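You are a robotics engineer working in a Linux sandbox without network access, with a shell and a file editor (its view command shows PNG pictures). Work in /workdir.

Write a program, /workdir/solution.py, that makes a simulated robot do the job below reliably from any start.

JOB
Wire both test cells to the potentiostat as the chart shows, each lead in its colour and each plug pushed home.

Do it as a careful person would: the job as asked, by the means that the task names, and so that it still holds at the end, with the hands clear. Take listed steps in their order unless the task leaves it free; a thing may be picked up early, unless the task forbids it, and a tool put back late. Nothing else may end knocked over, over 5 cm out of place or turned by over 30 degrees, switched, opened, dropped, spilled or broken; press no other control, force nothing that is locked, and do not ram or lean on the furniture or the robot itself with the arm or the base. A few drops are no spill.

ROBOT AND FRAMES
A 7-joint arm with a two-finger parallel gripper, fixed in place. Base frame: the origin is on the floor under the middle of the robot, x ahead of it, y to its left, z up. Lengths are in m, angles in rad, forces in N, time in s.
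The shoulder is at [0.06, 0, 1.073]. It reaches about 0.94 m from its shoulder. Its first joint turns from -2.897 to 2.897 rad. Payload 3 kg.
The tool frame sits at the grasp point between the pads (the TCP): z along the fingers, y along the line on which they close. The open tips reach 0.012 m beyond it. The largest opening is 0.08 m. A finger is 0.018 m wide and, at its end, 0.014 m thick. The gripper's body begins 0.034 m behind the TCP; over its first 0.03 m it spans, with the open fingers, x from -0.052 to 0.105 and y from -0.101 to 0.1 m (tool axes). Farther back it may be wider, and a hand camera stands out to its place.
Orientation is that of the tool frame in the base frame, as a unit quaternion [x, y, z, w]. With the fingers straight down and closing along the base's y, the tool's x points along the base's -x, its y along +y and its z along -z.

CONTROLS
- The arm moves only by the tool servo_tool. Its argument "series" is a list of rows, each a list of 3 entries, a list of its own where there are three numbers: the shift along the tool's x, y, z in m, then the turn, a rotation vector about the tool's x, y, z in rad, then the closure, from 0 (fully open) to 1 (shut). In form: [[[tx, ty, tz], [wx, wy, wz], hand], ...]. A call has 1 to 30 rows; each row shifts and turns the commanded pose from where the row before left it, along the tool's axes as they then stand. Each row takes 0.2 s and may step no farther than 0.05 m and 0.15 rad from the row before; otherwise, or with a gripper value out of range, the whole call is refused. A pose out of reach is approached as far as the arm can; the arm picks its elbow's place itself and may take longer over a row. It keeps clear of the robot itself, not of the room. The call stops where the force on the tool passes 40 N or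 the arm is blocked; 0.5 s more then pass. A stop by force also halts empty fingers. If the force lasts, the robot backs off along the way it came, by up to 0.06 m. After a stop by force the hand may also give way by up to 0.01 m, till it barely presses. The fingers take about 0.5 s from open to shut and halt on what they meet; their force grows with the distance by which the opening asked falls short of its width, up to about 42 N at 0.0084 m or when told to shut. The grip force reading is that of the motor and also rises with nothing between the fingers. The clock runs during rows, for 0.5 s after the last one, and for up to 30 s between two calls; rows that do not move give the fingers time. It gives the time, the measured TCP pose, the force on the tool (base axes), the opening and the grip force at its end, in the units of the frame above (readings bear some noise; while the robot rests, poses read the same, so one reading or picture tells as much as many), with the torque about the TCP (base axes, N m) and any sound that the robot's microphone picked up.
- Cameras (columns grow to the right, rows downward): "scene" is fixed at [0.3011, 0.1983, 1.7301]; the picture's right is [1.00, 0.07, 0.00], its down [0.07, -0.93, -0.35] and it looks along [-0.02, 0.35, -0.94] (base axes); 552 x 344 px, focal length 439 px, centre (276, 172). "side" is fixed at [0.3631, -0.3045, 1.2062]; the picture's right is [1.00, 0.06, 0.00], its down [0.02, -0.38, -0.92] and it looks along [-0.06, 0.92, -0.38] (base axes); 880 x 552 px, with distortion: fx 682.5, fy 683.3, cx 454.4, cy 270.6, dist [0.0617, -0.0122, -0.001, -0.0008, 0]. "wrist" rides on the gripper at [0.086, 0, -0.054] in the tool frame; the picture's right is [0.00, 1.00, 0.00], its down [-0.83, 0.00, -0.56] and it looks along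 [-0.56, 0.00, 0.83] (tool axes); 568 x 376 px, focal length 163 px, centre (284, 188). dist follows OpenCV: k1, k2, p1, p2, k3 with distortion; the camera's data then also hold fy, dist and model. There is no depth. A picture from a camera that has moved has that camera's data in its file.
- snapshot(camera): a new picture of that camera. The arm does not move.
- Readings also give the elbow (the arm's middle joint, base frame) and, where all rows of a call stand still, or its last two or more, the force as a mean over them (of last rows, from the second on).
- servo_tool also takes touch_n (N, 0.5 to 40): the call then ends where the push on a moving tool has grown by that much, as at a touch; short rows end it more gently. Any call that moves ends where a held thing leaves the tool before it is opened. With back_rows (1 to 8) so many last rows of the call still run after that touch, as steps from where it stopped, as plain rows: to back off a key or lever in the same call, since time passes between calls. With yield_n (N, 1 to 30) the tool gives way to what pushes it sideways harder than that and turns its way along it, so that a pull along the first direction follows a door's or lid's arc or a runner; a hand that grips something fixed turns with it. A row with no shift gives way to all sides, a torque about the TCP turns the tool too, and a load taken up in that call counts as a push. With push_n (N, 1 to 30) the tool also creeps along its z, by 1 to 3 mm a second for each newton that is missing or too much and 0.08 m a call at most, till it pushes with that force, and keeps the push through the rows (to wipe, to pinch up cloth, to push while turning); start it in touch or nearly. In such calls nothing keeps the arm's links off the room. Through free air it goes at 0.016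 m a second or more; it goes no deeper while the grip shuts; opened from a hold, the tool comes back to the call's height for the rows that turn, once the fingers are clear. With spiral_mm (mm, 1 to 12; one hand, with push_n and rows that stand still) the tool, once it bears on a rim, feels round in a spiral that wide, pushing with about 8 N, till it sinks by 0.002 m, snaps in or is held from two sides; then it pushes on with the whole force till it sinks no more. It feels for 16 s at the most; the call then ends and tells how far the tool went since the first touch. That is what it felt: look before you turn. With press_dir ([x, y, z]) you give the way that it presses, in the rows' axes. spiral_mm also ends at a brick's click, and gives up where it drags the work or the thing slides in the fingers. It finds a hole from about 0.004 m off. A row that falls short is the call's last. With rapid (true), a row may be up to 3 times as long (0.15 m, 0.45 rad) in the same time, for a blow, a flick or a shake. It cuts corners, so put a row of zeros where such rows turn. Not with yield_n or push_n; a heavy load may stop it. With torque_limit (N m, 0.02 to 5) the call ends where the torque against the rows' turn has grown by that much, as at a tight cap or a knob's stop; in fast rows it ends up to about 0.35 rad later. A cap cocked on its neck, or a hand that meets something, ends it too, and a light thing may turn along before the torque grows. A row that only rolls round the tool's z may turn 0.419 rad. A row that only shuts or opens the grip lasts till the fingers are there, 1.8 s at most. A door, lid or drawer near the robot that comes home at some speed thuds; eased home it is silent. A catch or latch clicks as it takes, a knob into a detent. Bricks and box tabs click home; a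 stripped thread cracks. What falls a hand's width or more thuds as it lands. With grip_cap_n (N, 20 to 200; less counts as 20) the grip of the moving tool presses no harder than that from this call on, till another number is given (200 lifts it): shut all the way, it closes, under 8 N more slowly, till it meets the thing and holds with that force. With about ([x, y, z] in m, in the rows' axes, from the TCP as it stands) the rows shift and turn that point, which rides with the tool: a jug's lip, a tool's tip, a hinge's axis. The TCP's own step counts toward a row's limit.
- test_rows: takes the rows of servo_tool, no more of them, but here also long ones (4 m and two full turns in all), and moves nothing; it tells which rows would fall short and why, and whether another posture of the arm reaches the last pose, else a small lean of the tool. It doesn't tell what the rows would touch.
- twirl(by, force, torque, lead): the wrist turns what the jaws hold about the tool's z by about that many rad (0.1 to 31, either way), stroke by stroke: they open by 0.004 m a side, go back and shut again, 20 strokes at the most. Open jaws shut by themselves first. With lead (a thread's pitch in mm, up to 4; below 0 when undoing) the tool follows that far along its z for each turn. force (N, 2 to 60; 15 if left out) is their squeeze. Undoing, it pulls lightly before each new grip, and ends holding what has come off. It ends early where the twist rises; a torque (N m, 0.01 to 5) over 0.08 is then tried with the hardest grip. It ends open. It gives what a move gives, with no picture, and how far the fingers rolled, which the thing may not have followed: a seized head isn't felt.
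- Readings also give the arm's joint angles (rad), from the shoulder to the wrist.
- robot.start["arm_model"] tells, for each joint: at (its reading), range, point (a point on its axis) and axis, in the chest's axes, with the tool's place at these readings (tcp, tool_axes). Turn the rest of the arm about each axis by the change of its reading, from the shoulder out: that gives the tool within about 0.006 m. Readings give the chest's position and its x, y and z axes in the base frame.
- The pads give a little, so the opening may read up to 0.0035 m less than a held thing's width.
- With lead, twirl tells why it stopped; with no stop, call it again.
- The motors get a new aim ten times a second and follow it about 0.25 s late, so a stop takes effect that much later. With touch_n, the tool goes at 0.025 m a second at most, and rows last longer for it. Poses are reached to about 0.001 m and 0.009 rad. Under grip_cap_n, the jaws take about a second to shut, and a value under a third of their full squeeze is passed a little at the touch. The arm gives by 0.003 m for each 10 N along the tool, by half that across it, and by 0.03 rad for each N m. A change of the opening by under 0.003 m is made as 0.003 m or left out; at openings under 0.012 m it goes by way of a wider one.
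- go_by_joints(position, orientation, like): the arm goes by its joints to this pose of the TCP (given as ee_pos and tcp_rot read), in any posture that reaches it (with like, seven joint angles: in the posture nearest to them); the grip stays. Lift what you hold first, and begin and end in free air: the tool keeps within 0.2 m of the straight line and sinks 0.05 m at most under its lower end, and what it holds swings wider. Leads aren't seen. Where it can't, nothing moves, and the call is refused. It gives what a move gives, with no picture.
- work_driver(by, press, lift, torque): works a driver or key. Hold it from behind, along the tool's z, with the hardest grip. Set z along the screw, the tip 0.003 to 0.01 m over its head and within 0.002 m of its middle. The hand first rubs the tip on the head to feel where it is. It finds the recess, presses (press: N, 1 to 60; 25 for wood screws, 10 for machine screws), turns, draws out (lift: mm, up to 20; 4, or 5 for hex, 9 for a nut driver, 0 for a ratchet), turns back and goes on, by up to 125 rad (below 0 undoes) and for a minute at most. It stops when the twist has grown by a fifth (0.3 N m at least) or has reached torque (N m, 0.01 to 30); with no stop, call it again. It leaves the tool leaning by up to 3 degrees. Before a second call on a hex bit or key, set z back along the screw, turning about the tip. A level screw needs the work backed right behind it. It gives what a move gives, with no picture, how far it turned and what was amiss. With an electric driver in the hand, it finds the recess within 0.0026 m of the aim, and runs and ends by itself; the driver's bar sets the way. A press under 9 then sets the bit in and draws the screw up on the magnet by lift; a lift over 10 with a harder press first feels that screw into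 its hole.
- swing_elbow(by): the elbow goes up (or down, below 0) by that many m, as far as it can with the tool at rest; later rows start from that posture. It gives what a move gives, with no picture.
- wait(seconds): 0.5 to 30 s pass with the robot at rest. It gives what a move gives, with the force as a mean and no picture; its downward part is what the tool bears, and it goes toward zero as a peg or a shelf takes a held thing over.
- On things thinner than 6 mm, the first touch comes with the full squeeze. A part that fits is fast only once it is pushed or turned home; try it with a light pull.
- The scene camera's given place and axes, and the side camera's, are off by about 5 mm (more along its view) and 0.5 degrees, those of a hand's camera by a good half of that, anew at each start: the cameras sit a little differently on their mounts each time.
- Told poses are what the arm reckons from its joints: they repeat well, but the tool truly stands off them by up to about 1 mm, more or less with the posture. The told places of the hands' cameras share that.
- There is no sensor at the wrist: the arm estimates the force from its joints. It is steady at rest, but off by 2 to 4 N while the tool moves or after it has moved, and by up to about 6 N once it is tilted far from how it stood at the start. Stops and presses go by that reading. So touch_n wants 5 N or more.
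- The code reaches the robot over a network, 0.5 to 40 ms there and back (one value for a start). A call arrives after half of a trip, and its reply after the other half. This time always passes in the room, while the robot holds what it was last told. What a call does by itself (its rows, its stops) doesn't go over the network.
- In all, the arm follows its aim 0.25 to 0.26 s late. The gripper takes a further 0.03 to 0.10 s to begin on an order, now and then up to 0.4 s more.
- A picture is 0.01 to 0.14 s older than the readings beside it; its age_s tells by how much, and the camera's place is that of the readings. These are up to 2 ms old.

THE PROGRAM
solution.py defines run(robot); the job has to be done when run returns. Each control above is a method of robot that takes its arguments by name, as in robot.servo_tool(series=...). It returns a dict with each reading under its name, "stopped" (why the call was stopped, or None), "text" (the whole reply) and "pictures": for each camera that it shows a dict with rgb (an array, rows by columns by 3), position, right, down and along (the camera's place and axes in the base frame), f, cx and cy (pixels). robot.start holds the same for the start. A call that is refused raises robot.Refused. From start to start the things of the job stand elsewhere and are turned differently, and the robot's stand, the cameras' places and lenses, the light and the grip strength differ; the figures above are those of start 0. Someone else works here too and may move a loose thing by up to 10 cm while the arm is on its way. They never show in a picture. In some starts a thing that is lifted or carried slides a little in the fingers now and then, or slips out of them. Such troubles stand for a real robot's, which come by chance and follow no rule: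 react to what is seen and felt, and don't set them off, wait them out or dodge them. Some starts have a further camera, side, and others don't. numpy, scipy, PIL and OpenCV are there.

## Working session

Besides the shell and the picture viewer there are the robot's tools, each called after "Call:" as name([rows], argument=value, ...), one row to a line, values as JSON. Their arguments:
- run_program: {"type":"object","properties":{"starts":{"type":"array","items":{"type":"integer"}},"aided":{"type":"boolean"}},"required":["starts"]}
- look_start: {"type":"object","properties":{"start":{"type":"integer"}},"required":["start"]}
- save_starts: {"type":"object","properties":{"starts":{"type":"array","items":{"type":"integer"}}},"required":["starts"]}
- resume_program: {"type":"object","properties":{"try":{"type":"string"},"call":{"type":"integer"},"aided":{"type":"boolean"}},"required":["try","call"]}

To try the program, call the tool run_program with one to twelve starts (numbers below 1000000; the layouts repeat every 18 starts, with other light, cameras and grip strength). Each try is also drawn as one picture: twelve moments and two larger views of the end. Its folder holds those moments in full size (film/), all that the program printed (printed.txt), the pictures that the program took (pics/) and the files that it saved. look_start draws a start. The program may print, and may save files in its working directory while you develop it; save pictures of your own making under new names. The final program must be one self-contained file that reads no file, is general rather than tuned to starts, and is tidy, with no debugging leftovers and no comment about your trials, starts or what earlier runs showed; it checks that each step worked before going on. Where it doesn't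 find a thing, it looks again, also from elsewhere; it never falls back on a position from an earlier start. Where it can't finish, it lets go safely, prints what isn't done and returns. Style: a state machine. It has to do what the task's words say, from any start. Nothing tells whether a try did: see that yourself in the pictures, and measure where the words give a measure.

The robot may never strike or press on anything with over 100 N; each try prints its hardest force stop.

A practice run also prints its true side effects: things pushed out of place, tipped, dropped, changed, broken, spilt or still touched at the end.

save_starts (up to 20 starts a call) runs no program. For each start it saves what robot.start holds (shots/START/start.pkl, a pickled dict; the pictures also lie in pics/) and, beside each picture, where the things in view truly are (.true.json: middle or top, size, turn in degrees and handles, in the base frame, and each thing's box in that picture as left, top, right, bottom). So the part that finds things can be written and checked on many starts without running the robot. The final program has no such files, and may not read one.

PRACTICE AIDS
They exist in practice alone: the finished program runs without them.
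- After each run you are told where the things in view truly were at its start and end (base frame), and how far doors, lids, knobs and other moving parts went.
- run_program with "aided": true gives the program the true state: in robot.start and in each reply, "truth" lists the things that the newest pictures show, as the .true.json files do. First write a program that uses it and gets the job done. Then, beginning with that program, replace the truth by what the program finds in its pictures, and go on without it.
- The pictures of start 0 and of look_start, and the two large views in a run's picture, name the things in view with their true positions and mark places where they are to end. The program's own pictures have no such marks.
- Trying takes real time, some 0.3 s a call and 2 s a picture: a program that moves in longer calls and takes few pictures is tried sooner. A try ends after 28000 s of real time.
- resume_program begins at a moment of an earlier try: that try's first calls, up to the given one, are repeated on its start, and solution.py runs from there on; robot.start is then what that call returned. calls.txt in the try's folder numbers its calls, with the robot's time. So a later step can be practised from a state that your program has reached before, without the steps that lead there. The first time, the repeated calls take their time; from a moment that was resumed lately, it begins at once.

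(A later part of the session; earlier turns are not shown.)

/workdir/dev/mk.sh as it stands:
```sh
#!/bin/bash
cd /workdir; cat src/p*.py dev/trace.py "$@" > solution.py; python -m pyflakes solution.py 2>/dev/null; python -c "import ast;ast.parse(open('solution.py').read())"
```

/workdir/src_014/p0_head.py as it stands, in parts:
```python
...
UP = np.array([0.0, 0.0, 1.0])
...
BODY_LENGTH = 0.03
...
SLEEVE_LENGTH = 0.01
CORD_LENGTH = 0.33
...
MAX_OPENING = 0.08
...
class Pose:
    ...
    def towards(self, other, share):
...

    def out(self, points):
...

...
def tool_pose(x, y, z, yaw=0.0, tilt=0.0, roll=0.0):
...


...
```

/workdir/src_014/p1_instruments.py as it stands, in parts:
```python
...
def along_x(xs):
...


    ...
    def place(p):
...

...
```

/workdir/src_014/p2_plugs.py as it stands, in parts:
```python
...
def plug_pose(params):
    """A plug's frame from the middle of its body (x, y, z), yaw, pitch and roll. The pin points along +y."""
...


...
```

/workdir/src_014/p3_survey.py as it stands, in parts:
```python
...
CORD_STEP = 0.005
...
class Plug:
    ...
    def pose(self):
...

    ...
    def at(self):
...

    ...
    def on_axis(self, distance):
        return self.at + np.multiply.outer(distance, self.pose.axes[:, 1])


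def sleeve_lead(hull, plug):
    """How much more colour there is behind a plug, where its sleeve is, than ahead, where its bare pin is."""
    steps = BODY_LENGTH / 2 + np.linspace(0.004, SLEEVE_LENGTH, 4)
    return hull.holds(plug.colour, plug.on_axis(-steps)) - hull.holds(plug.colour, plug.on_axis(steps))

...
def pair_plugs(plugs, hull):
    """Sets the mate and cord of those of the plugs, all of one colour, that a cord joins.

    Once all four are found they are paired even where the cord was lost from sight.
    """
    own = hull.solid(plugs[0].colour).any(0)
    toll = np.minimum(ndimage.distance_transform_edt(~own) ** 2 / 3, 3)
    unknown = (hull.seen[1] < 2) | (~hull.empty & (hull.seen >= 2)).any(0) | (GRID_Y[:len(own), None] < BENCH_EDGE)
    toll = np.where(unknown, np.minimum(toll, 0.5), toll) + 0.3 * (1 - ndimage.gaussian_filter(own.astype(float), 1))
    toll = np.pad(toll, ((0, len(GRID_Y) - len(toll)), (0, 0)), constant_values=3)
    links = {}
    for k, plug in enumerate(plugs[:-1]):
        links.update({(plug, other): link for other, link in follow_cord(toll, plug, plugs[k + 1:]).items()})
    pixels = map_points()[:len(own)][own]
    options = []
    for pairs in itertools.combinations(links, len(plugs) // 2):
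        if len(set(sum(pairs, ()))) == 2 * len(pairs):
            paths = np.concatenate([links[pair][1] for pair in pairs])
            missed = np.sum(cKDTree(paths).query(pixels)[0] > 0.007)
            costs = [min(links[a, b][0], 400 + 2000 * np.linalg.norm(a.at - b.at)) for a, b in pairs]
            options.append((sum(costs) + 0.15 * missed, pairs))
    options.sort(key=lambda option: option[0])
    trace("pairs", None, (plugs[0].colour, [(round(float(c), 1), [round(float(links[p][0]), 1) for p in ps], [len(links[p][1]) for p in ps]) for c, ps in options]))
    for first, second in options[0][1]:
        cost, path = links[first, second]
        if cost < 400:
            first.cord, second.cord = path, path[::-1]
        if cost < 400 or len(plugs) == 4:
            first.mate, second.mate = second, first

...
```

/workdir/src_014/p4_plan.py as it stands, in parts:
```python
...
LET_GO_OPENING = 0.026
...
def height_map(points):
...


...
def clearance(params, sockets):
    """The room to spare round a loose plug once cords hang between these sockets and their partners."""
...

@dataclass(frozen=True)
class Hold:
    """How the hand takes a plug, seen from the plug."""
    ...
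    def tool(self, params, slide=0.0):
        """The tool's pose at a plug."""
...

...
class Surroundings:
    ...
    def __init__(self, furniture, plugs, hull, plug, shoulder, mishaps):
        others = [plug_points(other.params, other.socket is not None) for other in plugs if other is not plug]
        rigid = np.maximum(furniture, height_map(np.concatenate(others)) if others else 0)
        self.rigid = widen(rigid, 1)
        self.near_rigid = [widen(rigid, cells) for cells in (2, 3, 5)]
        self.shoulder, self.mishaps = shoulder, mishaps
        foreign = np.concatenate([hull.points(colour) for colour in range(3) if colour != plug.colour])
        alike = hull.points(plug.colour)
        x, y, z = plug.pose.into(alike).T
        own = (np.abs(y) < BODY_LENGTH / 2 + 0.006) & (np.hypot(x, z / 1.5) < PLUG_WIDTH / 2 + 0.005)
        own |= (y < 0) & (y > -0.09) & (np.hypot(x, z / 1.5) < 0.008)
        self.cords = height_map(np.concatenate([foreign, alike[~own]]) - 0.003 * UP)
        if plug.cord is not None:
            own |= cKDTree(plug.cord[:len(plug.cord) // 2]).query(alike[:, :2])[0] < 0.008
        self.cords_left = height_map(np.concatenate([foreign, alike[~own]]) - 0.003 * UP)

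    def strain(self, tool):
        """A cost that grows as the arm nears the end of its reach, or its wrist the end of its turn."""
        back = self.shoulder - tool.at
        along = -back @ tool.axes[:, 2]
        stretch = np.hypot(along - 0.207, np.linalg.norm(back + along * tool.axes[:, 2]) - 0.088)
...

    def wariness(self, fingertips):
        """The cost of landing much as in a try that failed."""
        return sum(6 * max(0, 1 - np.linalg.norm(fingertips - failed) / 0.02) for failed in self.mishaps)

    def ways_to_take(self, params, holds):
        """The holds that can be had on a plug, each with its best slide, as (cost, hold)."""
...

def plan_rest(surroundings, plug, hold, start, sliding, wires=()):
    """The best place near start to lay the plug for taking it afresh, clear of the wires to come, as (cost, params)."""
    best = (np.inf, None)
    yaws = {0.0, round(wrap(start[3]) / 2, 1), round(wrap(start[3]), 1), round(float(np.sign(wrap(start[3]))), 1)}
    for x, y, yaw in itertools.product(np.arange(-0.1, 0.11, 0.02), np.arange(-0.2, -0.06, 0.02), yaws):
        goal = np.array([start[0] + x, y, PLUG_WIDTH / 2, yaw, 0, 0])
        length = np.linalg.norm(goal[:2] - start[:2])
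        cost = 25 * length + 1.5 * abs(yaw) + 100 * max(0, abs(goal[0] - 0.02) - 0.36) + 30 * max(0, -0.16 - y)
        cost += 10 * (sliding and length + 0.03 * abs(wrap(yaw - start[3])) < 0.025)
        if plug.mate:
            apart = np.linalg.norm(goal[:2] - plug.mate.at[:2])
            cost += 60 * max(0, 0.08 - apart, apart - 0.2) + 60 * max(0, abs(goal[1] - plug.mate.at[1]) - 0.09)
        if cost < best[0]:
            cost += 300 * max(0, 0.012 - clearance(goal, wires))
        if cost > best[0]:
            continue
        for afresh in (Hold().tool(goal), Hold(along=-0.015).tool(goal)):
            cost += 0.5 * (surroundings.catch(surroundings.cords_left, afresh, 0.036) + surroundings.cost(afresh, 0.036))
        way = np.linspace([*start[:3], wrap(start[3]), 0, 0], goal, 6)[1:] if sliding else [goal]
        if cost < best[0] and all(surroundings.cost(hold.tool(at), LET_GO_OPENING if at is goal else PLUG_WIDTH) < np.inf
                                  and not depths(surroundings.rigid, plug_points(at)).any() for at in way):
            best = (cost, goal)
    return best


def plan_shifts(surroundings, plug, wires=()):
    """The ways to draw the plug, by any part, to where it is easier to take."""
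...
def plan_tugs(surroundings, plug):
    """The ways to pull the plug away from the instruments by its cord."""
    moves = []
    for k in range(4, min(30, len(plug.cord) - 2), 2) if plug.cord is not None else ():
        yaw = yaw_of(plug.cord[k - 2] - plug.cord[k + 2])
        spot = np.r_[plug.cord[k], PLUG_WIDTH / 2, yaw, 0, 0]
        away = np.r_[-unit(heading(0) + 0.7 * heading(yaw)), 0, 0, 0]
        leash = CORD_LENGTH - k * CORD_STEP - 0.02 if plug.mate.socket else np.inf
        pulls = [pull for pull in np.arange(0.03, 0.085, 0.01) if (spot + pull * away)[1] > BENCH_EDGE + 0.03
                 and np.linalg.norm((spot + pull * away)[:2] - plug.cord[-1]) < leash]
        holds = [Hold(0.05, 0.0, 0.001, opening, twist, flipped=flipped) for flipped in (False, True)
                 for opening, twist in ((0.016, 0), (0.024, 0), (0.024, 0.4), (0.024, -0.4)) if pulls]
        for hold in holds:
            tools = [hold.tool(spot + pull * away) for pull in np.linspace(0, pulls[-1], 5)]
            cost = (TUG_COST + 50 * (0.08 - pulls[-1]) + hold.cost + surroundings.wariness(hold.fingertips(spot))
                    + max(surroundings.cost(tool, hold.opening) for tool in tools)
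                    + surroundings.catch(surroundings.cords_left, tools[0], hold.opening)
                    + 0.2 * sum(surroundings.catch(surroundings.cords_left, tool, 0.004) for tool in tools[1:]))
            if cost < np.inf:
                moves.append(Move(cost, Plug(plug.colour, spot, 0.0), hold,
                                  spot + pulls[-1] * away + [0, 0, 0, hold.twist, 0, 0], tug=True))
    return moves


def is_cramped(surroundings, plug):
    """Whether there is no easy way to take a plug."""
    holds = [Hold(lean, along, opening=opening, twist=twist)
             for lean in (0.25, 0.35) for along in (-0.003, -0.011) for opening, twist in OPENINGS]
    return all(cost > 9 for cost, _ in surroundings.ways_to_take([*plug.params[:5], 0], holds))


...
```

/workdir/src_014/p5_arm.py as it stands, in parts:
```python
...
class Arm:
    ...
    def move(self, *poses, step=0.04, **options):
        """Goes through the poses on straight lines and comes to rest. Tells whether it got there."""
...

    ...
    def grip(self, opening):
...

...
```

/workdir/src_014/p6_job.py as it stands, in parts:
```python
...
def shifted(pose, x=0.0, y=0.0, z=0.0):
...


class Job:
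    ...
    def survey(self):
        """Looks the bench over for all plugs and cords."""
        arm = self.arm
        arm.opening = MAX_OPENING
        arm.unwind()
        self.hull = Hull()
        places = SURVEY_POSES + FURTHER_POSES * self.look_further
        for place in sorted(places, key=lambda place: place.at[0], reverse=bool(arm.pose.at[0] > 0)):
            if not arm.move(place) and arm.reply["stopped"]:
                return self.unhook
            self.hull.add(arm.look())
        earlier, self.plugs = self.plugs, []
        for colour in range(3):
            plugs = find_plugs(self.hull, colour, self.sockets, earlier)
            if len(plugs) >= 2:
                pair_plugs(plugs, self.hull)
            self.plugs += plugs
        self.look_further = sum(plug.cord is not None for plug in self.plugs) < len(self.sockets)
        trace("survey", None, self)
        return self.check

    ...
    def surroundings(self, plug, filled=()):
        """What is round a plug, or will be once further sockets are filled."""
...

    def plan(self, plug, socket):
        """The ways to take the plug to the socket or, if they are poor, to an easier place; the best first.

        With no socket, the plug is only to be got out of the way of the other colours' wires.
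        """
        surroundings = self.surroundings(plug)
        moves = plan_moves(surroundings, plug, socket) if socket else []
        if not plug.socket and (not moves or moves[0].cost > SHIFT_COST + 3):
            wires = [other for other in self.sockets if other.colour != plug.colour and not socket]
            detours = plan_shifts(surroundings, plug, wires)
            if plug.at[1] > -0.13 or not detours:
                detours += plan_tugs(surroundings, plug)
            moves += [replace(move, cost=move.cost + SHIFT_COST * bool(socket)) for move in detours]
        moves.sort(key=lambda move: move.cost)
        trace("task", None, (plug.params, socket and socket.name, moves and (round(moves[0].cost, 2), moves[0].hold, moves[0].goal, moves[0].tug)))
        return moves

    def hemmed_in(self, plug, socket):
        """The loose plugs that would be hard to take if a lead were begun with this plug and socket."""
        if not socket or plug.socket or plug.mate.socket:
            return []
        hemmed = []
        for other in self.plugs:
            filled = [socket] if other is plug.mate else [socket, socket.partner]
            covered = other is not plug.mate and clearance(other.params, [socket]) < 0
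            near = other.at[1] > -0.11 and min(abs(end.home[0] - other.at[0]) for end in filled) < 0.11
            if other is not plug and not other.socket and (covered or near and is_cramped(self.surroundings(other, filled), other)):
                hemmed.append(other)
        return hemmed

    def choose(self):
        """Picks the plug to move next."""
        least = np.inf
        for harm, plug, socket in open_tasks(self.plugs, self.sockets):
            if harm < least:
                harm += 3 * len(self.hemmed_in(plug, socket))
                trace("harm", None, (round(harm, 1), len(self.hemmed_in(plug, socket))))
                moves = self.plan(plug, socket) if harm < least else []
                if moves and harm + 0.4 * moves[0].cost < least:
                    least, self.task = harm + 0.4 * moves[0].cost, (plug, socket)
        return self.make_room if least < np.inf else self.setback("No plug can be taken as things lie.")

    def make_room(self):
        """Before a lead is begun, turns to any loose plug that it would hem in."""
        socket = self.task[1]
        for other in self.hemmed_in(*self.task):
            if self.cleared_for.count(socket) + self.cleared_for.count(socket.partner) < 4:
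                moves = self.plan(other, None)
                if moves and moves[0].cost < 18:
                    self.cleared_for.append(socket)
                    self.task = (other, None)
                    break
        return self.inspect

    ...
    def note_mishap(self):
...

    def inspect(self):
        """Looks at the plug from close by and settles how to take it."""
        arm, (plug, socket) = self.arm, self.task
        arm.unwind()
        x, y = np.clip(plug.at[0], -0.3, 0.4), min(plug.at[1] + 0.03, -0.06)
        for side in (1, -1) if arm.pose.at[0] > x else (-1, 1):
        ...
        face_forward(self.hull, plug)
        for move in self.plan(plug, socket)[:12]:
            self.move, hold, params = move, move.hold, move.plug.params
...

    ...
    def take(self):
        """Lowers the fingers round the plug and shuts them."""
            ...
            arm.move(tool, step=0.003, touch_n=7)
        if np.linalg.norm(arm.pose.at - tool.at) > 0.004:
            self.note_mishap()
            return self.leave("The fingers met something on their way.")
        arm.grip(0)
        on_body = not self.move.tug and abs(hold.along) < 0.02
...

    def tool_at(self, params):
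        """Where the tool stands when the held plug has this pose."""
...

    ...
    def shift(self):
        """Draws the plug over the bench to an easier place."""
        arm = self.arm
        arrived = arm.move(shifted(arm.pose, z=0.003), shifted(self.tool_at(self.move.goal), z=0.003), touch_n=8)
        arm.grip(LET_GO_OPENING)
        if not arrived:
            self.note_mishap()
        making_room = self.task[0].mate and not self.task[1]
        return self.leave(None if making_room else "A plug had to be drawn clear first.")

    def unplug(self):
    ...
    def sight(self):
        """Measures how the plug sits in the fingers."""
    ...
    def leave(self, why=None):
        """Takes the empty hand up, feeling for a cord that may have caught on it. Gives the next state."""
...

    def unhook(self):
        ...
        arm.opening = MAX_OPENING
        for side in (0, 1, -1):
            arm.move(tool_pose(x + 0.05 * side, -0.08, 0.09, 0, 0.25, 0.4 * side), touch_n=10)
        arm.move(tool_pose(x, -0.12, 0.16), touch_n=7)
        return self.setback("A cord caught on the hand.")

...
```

View /workdir/dev/a.png

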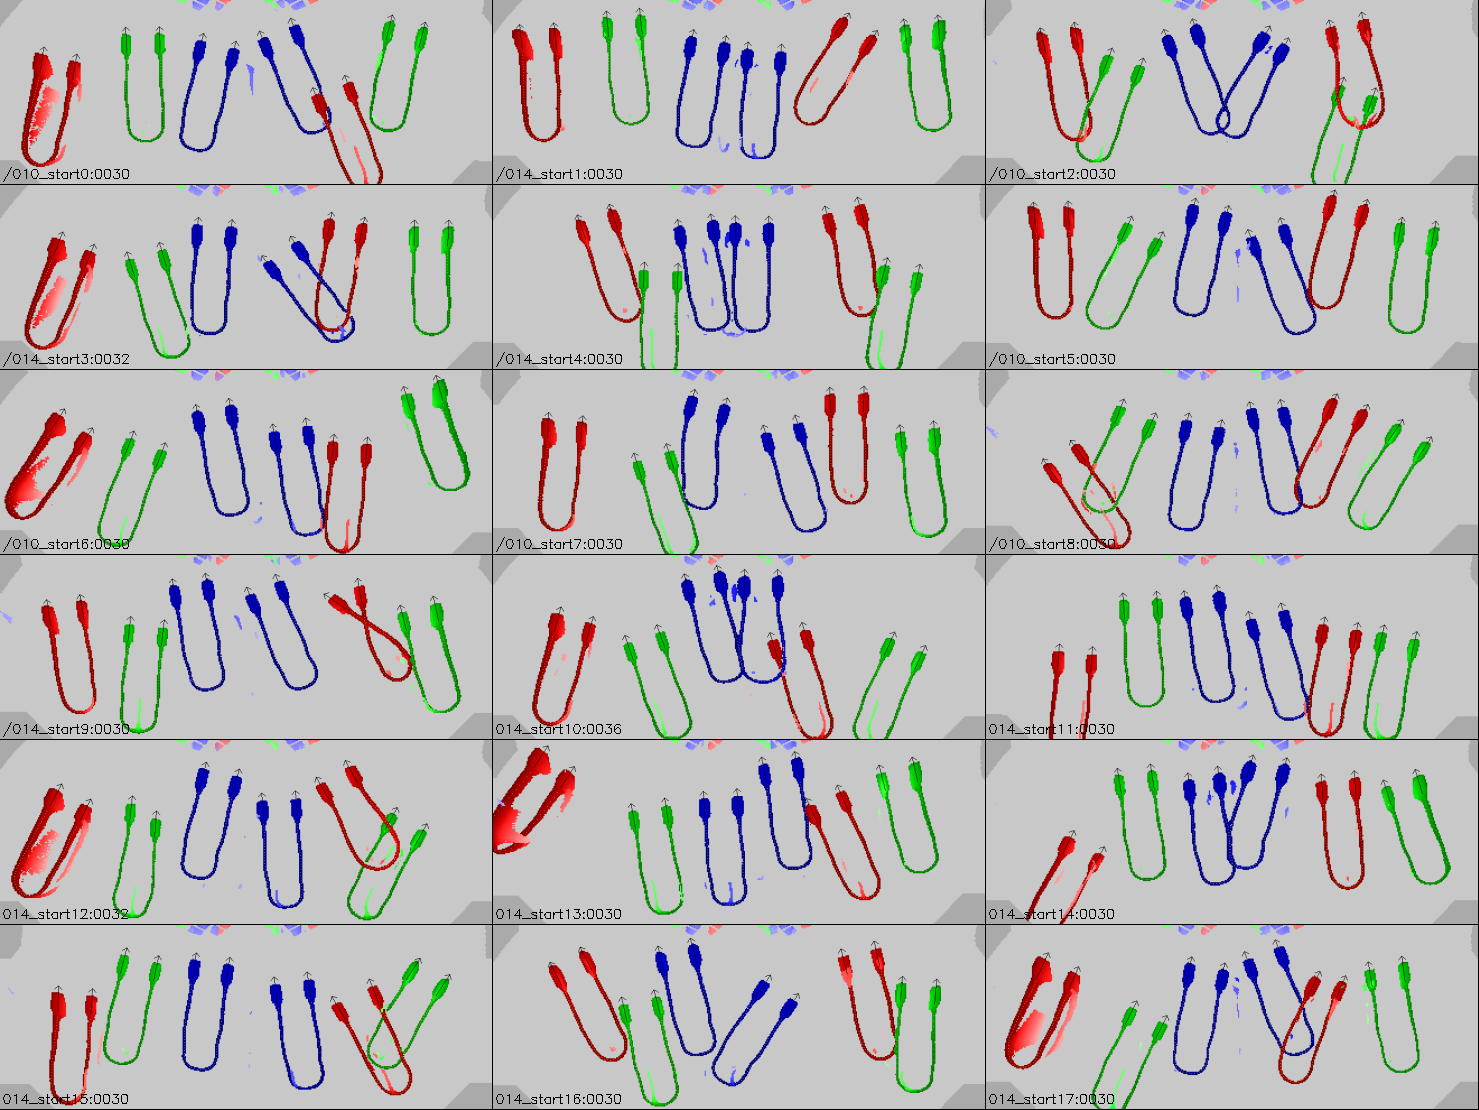

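```bash
cd /workdir/runs/014_start14; for r in "417,429" "728,742" "944,952"; do a=${r%,*}; b=${r#*,}; awk -v a=$a -v b=$b '{ if (match($0,/^  \[[0-9]+\]/)) {n=substr($0,4,RLENGTH-4)+0} if (n>=a && n<=b) print }' trace.txt | grep -v "^task\|^harm\|^cand\|^  plug" | cut -c1-200; echo; done; grep -l "STATE unhook" ../01*/trace.txt
```

```text
  [417] look
refresh (array([-0.0001,  0.0002, -0.0008,  0.0019,  0.0256,  0.0002]), np.float64(0.91))
test every row is in reach
move (array([-0.1974, -0.1124,  0.008 , -0.1414,  0.    ,  0.    ]), 'TUG', np.float64(25.958205332666704), Hold(lean=0.05, along=0.0, raised=0.001, opening=0.016, twist=0, slide=0.0, roll=0.0, flippe
STATE take
  [418] t624.0 p[0.5119, 0.4612, 0.8035] F[-0.7, 0.0, 0.6] [-0.4, -0.2, 0.38] gap0.0498   
  [419] look
  [420] t625.1 p[0.5119, 0.4615, 0.7938] F[-0.7, 0.6, 1.3] [-0.52, 0.46, 1.06] gap0.0159   
  [421] t629.2 p[0.5119, 0.4613, 0.7505] F[0.9, -0.9, 4.4] [0.9, -0.7, 4.43] gap0.0159  {'touch_n': 7} 
  [422] t630.1 p[0.5122, 0.4609, 0.7505] F[2.7, -2.4, 4.1] [2.11, -1.84, 4.51] gap0.003   
STATE shift
  [423] t633.5 p[0.4584, 0.4634, 0.7536] F[5.3, -1.9, 0.8]  gap0.003  {'touch_n': 8} stopped in row 4: the force on the tool changed by as much as was asked; the commanded pos
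  [424] t639.9 p[0.4608, 0.4627, 0.7549] F[3.9, -0.9, 1.4] [3.88, -0.92, 1.43] gap0.0141   
SETBACK A plug had to be drawn clear first.
  [425] t643.0 p[0.4609, 0.4643, 0.8077] F[6.2, -1.1, -1.3]  gap0.0183  {'touch_n': 7} stopped in row 3: the force on the tool changed by as much as was asked; the commanded pos
STATE unhook
  [426] t644.6 p[0.4757, 0.4621, 0.811] F[1.7, 1.4, 0.8]  gap0.0798 pop {'touch_n': 10} stopped in row 5: the force on the tool changed by as much as was asked; the commanded pos
  [427] t649.3 p[0.5439, 0.4122, 0.8248] F[0.6, 1.2, -0.4] [0.34, 0.51, -0.55] gap0.0801  {'touch_n': 10} 
  [428] t654.3 p[0.5441, 0.5122, 0.8254] F[1.5, 1.4, -0.8] [1.13, 1.2, -0.69] gap0.0801  {'touch_n': 10} 
  [429] t659.0 p[0.5045, 0.4631, 0.8955] F[0.0, -0.6, 1.0] [-0.23, -0.51, 1.06] gap0.0801  {'touch_n': 7} 
SETBACK A cord caught on the hand.
STATE survey

  [728] t1111.8 p[0.557, 0.4595, 0.845] F[1.1, -0.2, -0.8] [1.51, -0.06, -0.68] gap0.0798   
  [729] look
refresh (array([ 0.0003,  0.0007, -0.0012,  0.0302, -0.0174, -0.0001]), np.float64(0.59))
test every row is in reach
move (array([-0.1504, -0.0959,  0.008 , -0.5211,  0.    , -0.    ]), False, np.float64(11.046201865152971), Hold(lean=0.42, along=-0.003, raised=0.0045, opening=0.034, twist=0.2, slide=np.float64(-0.0
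STATE take
  [730] t1115.9 p[0.4781, 0.4308, 0.8093] F[-0.5, -0.8, 0.4] [-0.22, -0.66, 0.25] gap0.0498   
  [731] look
refresh (array([-0.0006, -0.0037,  0.    , -0.0778,  0.1158, -0.    ]), np.float64(0.49))
refresh (array([ 0.0006,  0.0037, -0.0011,  0.0652, -0.0568, -0.0002]), np.float64(0.52))
  [732] t1117.1 p[0.4775, 0.4315, 0.7991] F[0.3, -2.3, 0.9] [0.04, -1.84, 0.82] gap0.0339   
  [733] t1121.0 p[0.4785, 0.4313, 0.7552] F[0.1, -1.1, 0.9] [0.09, -1.02, 0.76] gap0.0339  {'touch_n': 7} 
  [734] t1125.4 p[0.5252, 0.4147, 0.7551] F[-1.5, -2.2, 1.0] [-1.5, -2.13, 0.88] gap0.0339  {'touch_n': 7} 
  [735] t1126.3 p[0.5255, 0.4152, 0.7564] F[-1.2, -2.0, 3.4] [-1.26, -1.97, 3.13] gap0.0147   
STATE shift
  [736] t1129.6 p[0.4734, 0.4137, 0.7592] F[4.7, -2.4, -0.9]  gap0.0144  {'touch_n': 8} stopped in row 3: the force on the tool changed by as much as was asked; the commanded pos
  [737] t1130.9 p[0.4733, 0.4133, 0.7599] F[3.0, -2.0, -0.9] [3.33, -2.07, -0.85] gap0.0255   
  [738] t1134.0 p[0.4747, 0.4131, 0.8107] F[4.3, -2.9, -2.5]  gap0.0252  {'touch_n': 7} stopped in row 3: the force on the tool changed by as much as was asked; the commanded pos
STATE unhook
  [739] t1137.8 p[0.5416, 0.4155, 0.8261] F[-0.7, 0.7, 0.4] [-0.54, 0.53, 0.21] gap0.0801  {'touch_n': 10} 
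  [740] t1140.8 p[0.5442, 0.3635, 0.8256] F[0.4, 0.9, -0.7] [0.39, 1.14, -0.59] gap0.0801  {'touch_n': 10} 
  [741] t1145.7 p[0.5439, 0.4636, 0.8248] F[-0.3, -1.1, 1.2] [-0.45, -0.92, 1.49] gap0.0801  {'touch_n': 10} 
  [742] t1150.4 p[0.5041, 0.4139, 0.8959] F[1.5, -1.5, -0.5] [1.54, -1.25, -0.51] gap0.0801  {'touch_n': 7} 
SETBACK A cord caught on the hand.
STATE survey

  [944] t1495.1 p[0.5491, 0.3439, 0.8272] F[-0.3, -0.2, -0.6] [-0.07, -0.36, -0.81] gap0.0501   
  [945] look
refresh (array([ 0.0002, -0.0084,  0.0035,  0.018 , -0.104 ,  0.    ]), np.float64(0.59))
refresh (array([-0.0002,  0.0082, -0.0034, -0.0087,  0.1061, -0.    ]), np.float64(0.52))
  [946] t1496.3 p[0.5493, 0.3439, 0.817] F[0.1, 0.2, -1.1] [0.25, 0.09, -1.07] gap0.0231   
  [947] t1500.2 p[0.5494, 0.3433, 0.7727] F[0.9, -0.2, 1.2] [0.9, -0.25, 1.08] gap0.0231  {'touch_n': 7} 
  [948] t1503.4 p[0.5786, 0.3444, 0.7814] F[-2.8, 0.0, -0.4]  gap0.0231  {'touch_n': 7} stopped in row 13: the force on the tool changed by as much as was asked; the commanded po
SETBACK The fingers met something on their way.
  [949] t1504.9 p[0.5779, 0.3427, 0.7932] F[-3.2, -2.0, -4.2]  gap0.0228  {'touch_n': 7} stopped in row 1: the force on the tool changed by as much as was asked; the commanded pos
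STATE unhook
  [950] t1505.9 p[0.5767, 0.344, 0.797] F[-0.5, -0.8, -1.0]  gap0.0798  {'touch_n': 10} stopped in row 1: the force on the tool changed by as much as was asked; the commanded pos
  [951] t1509.5 p[0.5439, 0.2945, 0.8254] F[0.9, -0.5, -0.2] [0.79, 0.18, -0.18] gap0.0798  {'touch_n': 10} 
  [952] t1514.4 p[0.5447, 0.3947, 0.8249] F[1.3, 0.3, 0.7] [1.06, 0.1, 0.8] gap0.0798  {'touch_n': 10} 

../014_start14/trace.txt
```

```bash
cd /workdir/runs; for r in 014_start*; do echo "$r $(grep -c ^move $r/trace.txt) moves; $(grep ^SETBACK $r/trace.txt | sed 's/SETBACK //' | sort | uniq -c | tr -s ' ' | tr '\n' ';' | cut -c1-260)"; done; ls 014_start14 014_start14/film
```

```text
014_start1 15 moves; 
014_start10 19 moves;  1 The fingers did not shut on the plug alone.; 1 The fingers met something on their way.;
014_start11 13 moves;  1 A plug had to be drawn clear first.;
014_start12 12 moves; 
014_start13 19 moves;  3 A plug had to be drawn clear first.;
014_start14 33 moves;  4 A cord caught on the hand.; 4 A plug had to be drawn clear first.; 2 The fingers did not shut on the plug alone.; 3 The fingers met something on their way.; 3 The plug caught on something or slipped.; 1 The plug did not go in.; 2 The plug does not sit in th
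014_start15 14 moves; 
014_start16 14 moves; 
014_start17 16 moves;  1 A plug had to be drawn clear first.;
014_start3 13 moves; 
014_start4 16 moves;  2 A plug had to be drawn clear first.;
014_start9 24 moves;  4 A plug had to be drawn clear first.; 2 The fingers met something on their way.; 1 The plug does not sit in the fingers as it should.;
014_start14:
calls.txt
film
film.png
looks
maps
pics
printed.txt
solution.py
trace.txt

014_start14/film:
00_0s.png
01_54s.png
02_104s.png
03_177s.png
04_279s.png
05_434s.png
06_722s.png
07_899s.png
08_1110s.png
09_1366s.png
10_1684s.png
11_2078s.png
```

```bash
cd /workdir && python - <<'EOF'
import re
def sub(path, old, new, count=1):
    s=open(path).read()
    assert s.count(old)>=1, (path, old)
    assert count!=1 or s.count(old)==1, ('multi', old)
    open(path,'w').write(s.replace(old,new))

# --- pairing
sub('src/p3_survey.py', '''    Once all four are found they are paired even where the cord was lost from sight.
''','''    Once all four are found they are paired even where the cord was lost from sight. A finished wire
    that is seen whole is doubted only if the other pairing explains the cords far better.
''')
sub('src/p3_survey.py', '''            options.append((sum(costs) + 0.15 * missed, pairs))
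''','''            finished = sum(a.socket is not None and a.socket.partner is b.socket and links[a, b][0] < 60 for a, b in pairs)
            options.append((sum(costs) + 0.15 * missed - 500 * finished, pairs))
''')
sub('src/p3_survey.py', '''        return self.at + np.multiply.outer(distance, self.pose.axes[:, 1])
''','''        return self.at + np.multiply.outer(distance, self.pose.axes[:, 1])

    def course(self):
        """Points (x, y) from the pin along the plug and as much of its cord as is known."""
        axis = self.on_axis(np.arange(BODY_LENGTH, -BODY_LENGTH / 2 - SLEEVE_LENGTH, -CORD_STEP))[:, :2]
        return axis if self.cord is None else np.r_[axis, self.cord]
''')

# --- planning
P='src/p4_plan.py'
sub(P,'''@dataclass(frozen=True)
class Hold:''','''def shoving(things, points, shifts):
    """How far, in all, the points push the things that they run into as they move by their shifts."""
    touching = things.query(points + np.linspace(0, 1, 20)[:, None, None] * shifts)[0] < 0.005
    return np.sum(np.maximum.accumulate(touching & ~touching[0]).mean(0) * np.linalg.norm(shifts, axis=-1))


@dataclass(frozen=True)
class Hold:''')
sub(P,'''        self.cords_left = height_map(np.concatenate([foreign, alike[~own]]) - 0.003 * UP)

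''','''        self.cords_left = height_map(np.concatenate([foreign, alike[~own]]) - 0.003 * UP)
        leads = [other for other in plugs if plug not in (other, other.mate)]
        self.lying, self.hanging = (cKDTree(np.concatenate(
            [np.empty((0, 2))] + [other.course() for other in leads if bool(other.socket) == seated])) for seated in (False, True))

''')
sub(P,'''    def wariness(self, fingertips):''','''    def snagging(self, start, goal):
        """The cost of the hanging wires that the shut fingers meet between two poses of a plug."""
        across = along_x([-0.02, 0, 0.02])
        before, after = (plug_pose(params).out(across)[:, :2] for params in (start, goal))
        return 100 * shoving(self.hanging, before, after - before)

    def crowding(self, plug, goal):
        """The cost of the loose leads that a plug and its cord push aside on the way to a goal."""
        course = plug.course()
        follows = np.clip(1.2 - np.arange(len(course)) * CORD_STEP / CORD_LENGTH, 0, 1)
        return 7 * shoving(self.lying, course, np.outer(follows, goal[:2] - plug.at[:2]))

    def wariness(self, fingertips):''')
sub(P,'''def plan_rest(surroundings, plug, hold, start, sliding, wires=()):
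    """The best place near start to lay the plug for taking it afresh, clear of the wires to come, as (cost, params)."""
''','''def plan_rest(surroundings, plug, hold, start, sliding, wires=()):
    """The best place near start to lay the plug for taking it afresh, as (cost, params).

    wires lists the wires to keep clear of, each as a socket and the most that failing to do so costs.
    """
''')
sub(P,'''            cost += 300 * max(0, 0.012 - clearance(goal, wires))
        if cost > best[0]:
''','''            cost += sum(np.clip(300 * (0.012 - clearance(goal, [socket])), 0, most) for socket, most in wires)
        if cost < best[0] and sliding:
            cost += surroundings.snagging(start, goal) + surroundings.crowding(plug, goal)
        if cost > best[0]:
''')
sub(P,'''                    + max(surroundings.cost(tool, hold.opening) for tool in tools)
''','''                    + max(surroundings.cost(tool, hold.opening) for tool in tools)
                    + surroundings.snagging(spot, spot + pulls[-1] * away)
''')
sub(P,'''def is_cramped(surroundings, plug):
    """Whether there is no easy way to take a plug."""
''','''def taking_cost(surroundings, plug):
    """The cost of the easiest of the usual ways to take a plug."""
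''')
sub(P,'''    return all(cost > 9 for cost, _ in surroundings.ways_to_take([*plug.params[:5], 0], holds))
''','''    return min((cost for cost, _ in surroundings.ways_to_take([*plug.params[:5], 0], holds)), default=np.inf)
''')

# --- job
J='src/p6_job.py'
sub(J,'''    def plan(self, plug, socket):
        """The ways to take the plug to the socket or, if they are poor, to an easier place; the best first.

        With no socket, the plug is only to be got out of the way of the other colours' wires.
        """
''','''    def plan(self, plug, socket, clear_of=None):
        """The ways to take the plug to the socket or, if they are poor, to an easier place; the best first.

        With no socket, the plug is only to be got clear of the wire that will hang from another socket.
        """
''')
sub(J,'''            wires = [other for other in self.sockets if other.colour != plug.colour and not socket]
            detours = plan_shifts(surroundings, plug, wires)
''','''            wires = [(other, 1.5) for other in self.sockets
                     if other.colour != plug.colour and other.home[0] < other.partner.home[0] and not socket]
            detours = plan_shifts(surroundings, plug, wires + [(clear_of, np.inf)] * bool(clear_of))
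''')
sub(J,'''            if other is not plug and not other.socket and (covered or near and is_cramped(self.surroundings(other, filled), other)):
                hemmed.append(other)
        return hemmed
''','''            if other is not plug and not other.socket and (covered or near and self.cramps(filled, other)):
                hemmed.append(other)
        return hemmed

    def cramps(self, filled, plug):
        """Whether plugs in these sockets would make a loose plug hard to take."""
        cost = taking_cost(self.surroundings(plug, filled), plug)
        return cost > 9 and cost >= taking_cost(self.surroundings(plug), plug) + 2
''')
sub(J,'''                    least, self.task = harm + 0.4 * moves[0].cost, (plug, socket)''','''                    least, self.task = harm + 0.4 * moves[0].cost, (plug, socket, None)''')
sub(J,'''        socket = self.task[1]
        for other in self.hemmed_in(*self.task):''','''        plug, socket, _ = self.task
        for other in self.hemmed_in(plug, socket):''')
sub(J,'''                moves = self.plan(other, None)
''','''                moves = self.plan(other, None, socket)
''')
sub(J,'''                    self.task = (other, None)
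''','''                    self.task = (other, None, socket)
''')
sub(J,'''        arm, (plug, socket) = self.arm, self.task
''','''        arm, plug = self.arm, self.task[0]
''')
sub(J,'''        for move in self.plan(plug, socket)[:12]:''','''        for move in self.plan(*self.task)[:12]:''')
sub(J,'''        if np.linalg.norm(arm.pose.at - tool.at) > 0.004:
            self.note_mishap()
''','''        if np.linalg.norm(arm.pose.at - tool.at) > 0.004:
            arm.move(shifted(landing, z=arm.pose.at[2] + 0.002 - landing.at[2]), touch_n=7)
            self.note_mishap()
''')
sub(J,'''        """Draws the plug over the bench to an easier place."""
        arm = self.arm
        arrived = arm.move(shifted(arm.pose, z=0.003), shifted(self.tool_at(self.move.goal), z=0.003), touch_n=8)
        arm.grip(LET_GO_OPENING)
        if not arrived:
            self.note_mishap()
        making_room = self.task[0].mate and not self.task[1]
        return self.leave(None if making_room else "A plug had to be drawn clear first.")
''','''        """Draws the plug over the bench to an easier place. If a cord gets taut, it is given slack again."""
        arm = self.arm
        start = shifted(arm.pose, z=0.003)
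        if not arm.move(start, shifted(self.tool_at(self.move.goal), z=0.003), touch_n=8):
            way = np.linalg.norm(arm.pose.at - start.at)
            arm.move(arm.pose.towards(start, 0.05 / max(way, 0.05)), touch_n=12)
            self.note_mishap()
        arm.grip(LET_GO_OPENING)
        return self.leave(None if self.task[2] else "A plug had to be drawn clear first.")
''')
sub(J,'''        arm.opening = MAX_OPENING
        for side in (0, 1, -1):
            arm.move(tool_pose(x + 0.05 * side, -0.08, 0.09, 0, 0.25, 0.4 * side), touch_n=10)
''','''        for side in (0, 1, -1):
            arm.move(tool_pose(x + 0.05 * side, -0.08, 0.09, 0, 0.25, 0.4 * side), touch_n=10)
            arm.opening = MAX_OPENING
''')
EOF
cd dev; python t16.py 014_start14:112 014_start14:148 014_start14:615 2>&1 | cut -c1-220
```

```text
014_start14:112
   harm (6.2, 2)
   task ([ 0.1587, -0.0933, 0.0082, 0.101 , -0.009 , 0. ]), 's9', (1.34, 0.25, -0.011, 0.0015, 0.03, 0, 0.0, 0.0, False), [ 0.12 , -0.015, 0.045, 0. , 0. , 0. ]), False))
   harm (6.2, 2)
   task ([ 0.2186, -0.0876, 0.0082, 0.0915, -0.011 , -0.0007]), 's11', (0.86, 0.25, -0.007, 0.0015, 0.03, 0, 0.0, 0.0, False), [ 0.265, -0.015, 0.045, 0. , 0. , 0. ]), False))
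  chosen 0 [ 0.2186 -0.0876  0.0082] s11
   task ([ 0.2776, -0.1034, 0.008 , 0.3206, -0.039 , 0.0004]), None, (1.48, 0.25, -0.003, 0.0015, 0.03, 0, 0.0, 0, False), [ 0.2776, -0.16 , 0.008 , 0. , 0. , 0. ]), False))
  -> 1 [ 0.2776 -0.1034  0.008 ] None 4.0s
014_start14:148
   harm (3.1, 1)
   task ([ 0.1589, -0.0936, 0.0083, 0.0978, -0.0117, 0.0001]), 's9', (1.34, 0.25, -0.011, 0.0015, 0.03, 0, 0.0, 0.0, False), [ 0.12 , -0.015, 0.045, 0. , 0. , 0. ]), False))
   harm (3.1, 1)
   task ([ 0.2187, -0.0878, 0.0082, 0.0922, -0.0131, -0.0008]), 's11', (0.86, 0.25, -0.007, 0.0015, 0.03, 0, 0.0, 0.0, False), [ 0.265, -0.015, 0.045, 0. , 0. , 0. ]), False))
  chosen 0 [ 0.2187 -0.0878  0.0082] s11
   task ([ 0.089 , -0.0647, 0.0083, -0.2679, -0.0202, -0.0003]), None, (2.99, 0.25, -0.003, 0.0015, 0.03, 0, 0.0, 0, False), [ 0.089, -0.12 , 0.008, 0. , 0. , 0. ]), False))
  -> 2 [ 0.089  -0.0647  0.0083] None 3.8s
014_start14:615
   harm (21.7, 1)
   task ([-0.2567, -0.2338, 0.0076, -0.3348, -0.019 , -0.0001]), 's3', (4.6, 0.25, -0.003, 0.0015, 0.03, 0, 0.02, 0.0, False), [-0.225, -0.015, 0.045, 0. , 0. , 0. ]), False))
  chosen 0 [-0.2567 -0.2338  0.0076] s3
   task ([-0.153 , -0.0954, 0.0079, -0.5647, 0.0064, 0.0008]), None, (18.08, 0.05, 0.0, 0.001, 0.016, 0, 0.0, 0.0, False), [-0.2209, -0.2424, 0.008 , -0.6268, 0. , 0. ]), True))
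  -> 0 [-0.2567 -0.2338  0.0076] s3 6.2s
```

```bash
cd /workdir && dev/mk.sh && cp -r src src_015
```

```text
(no output)
```

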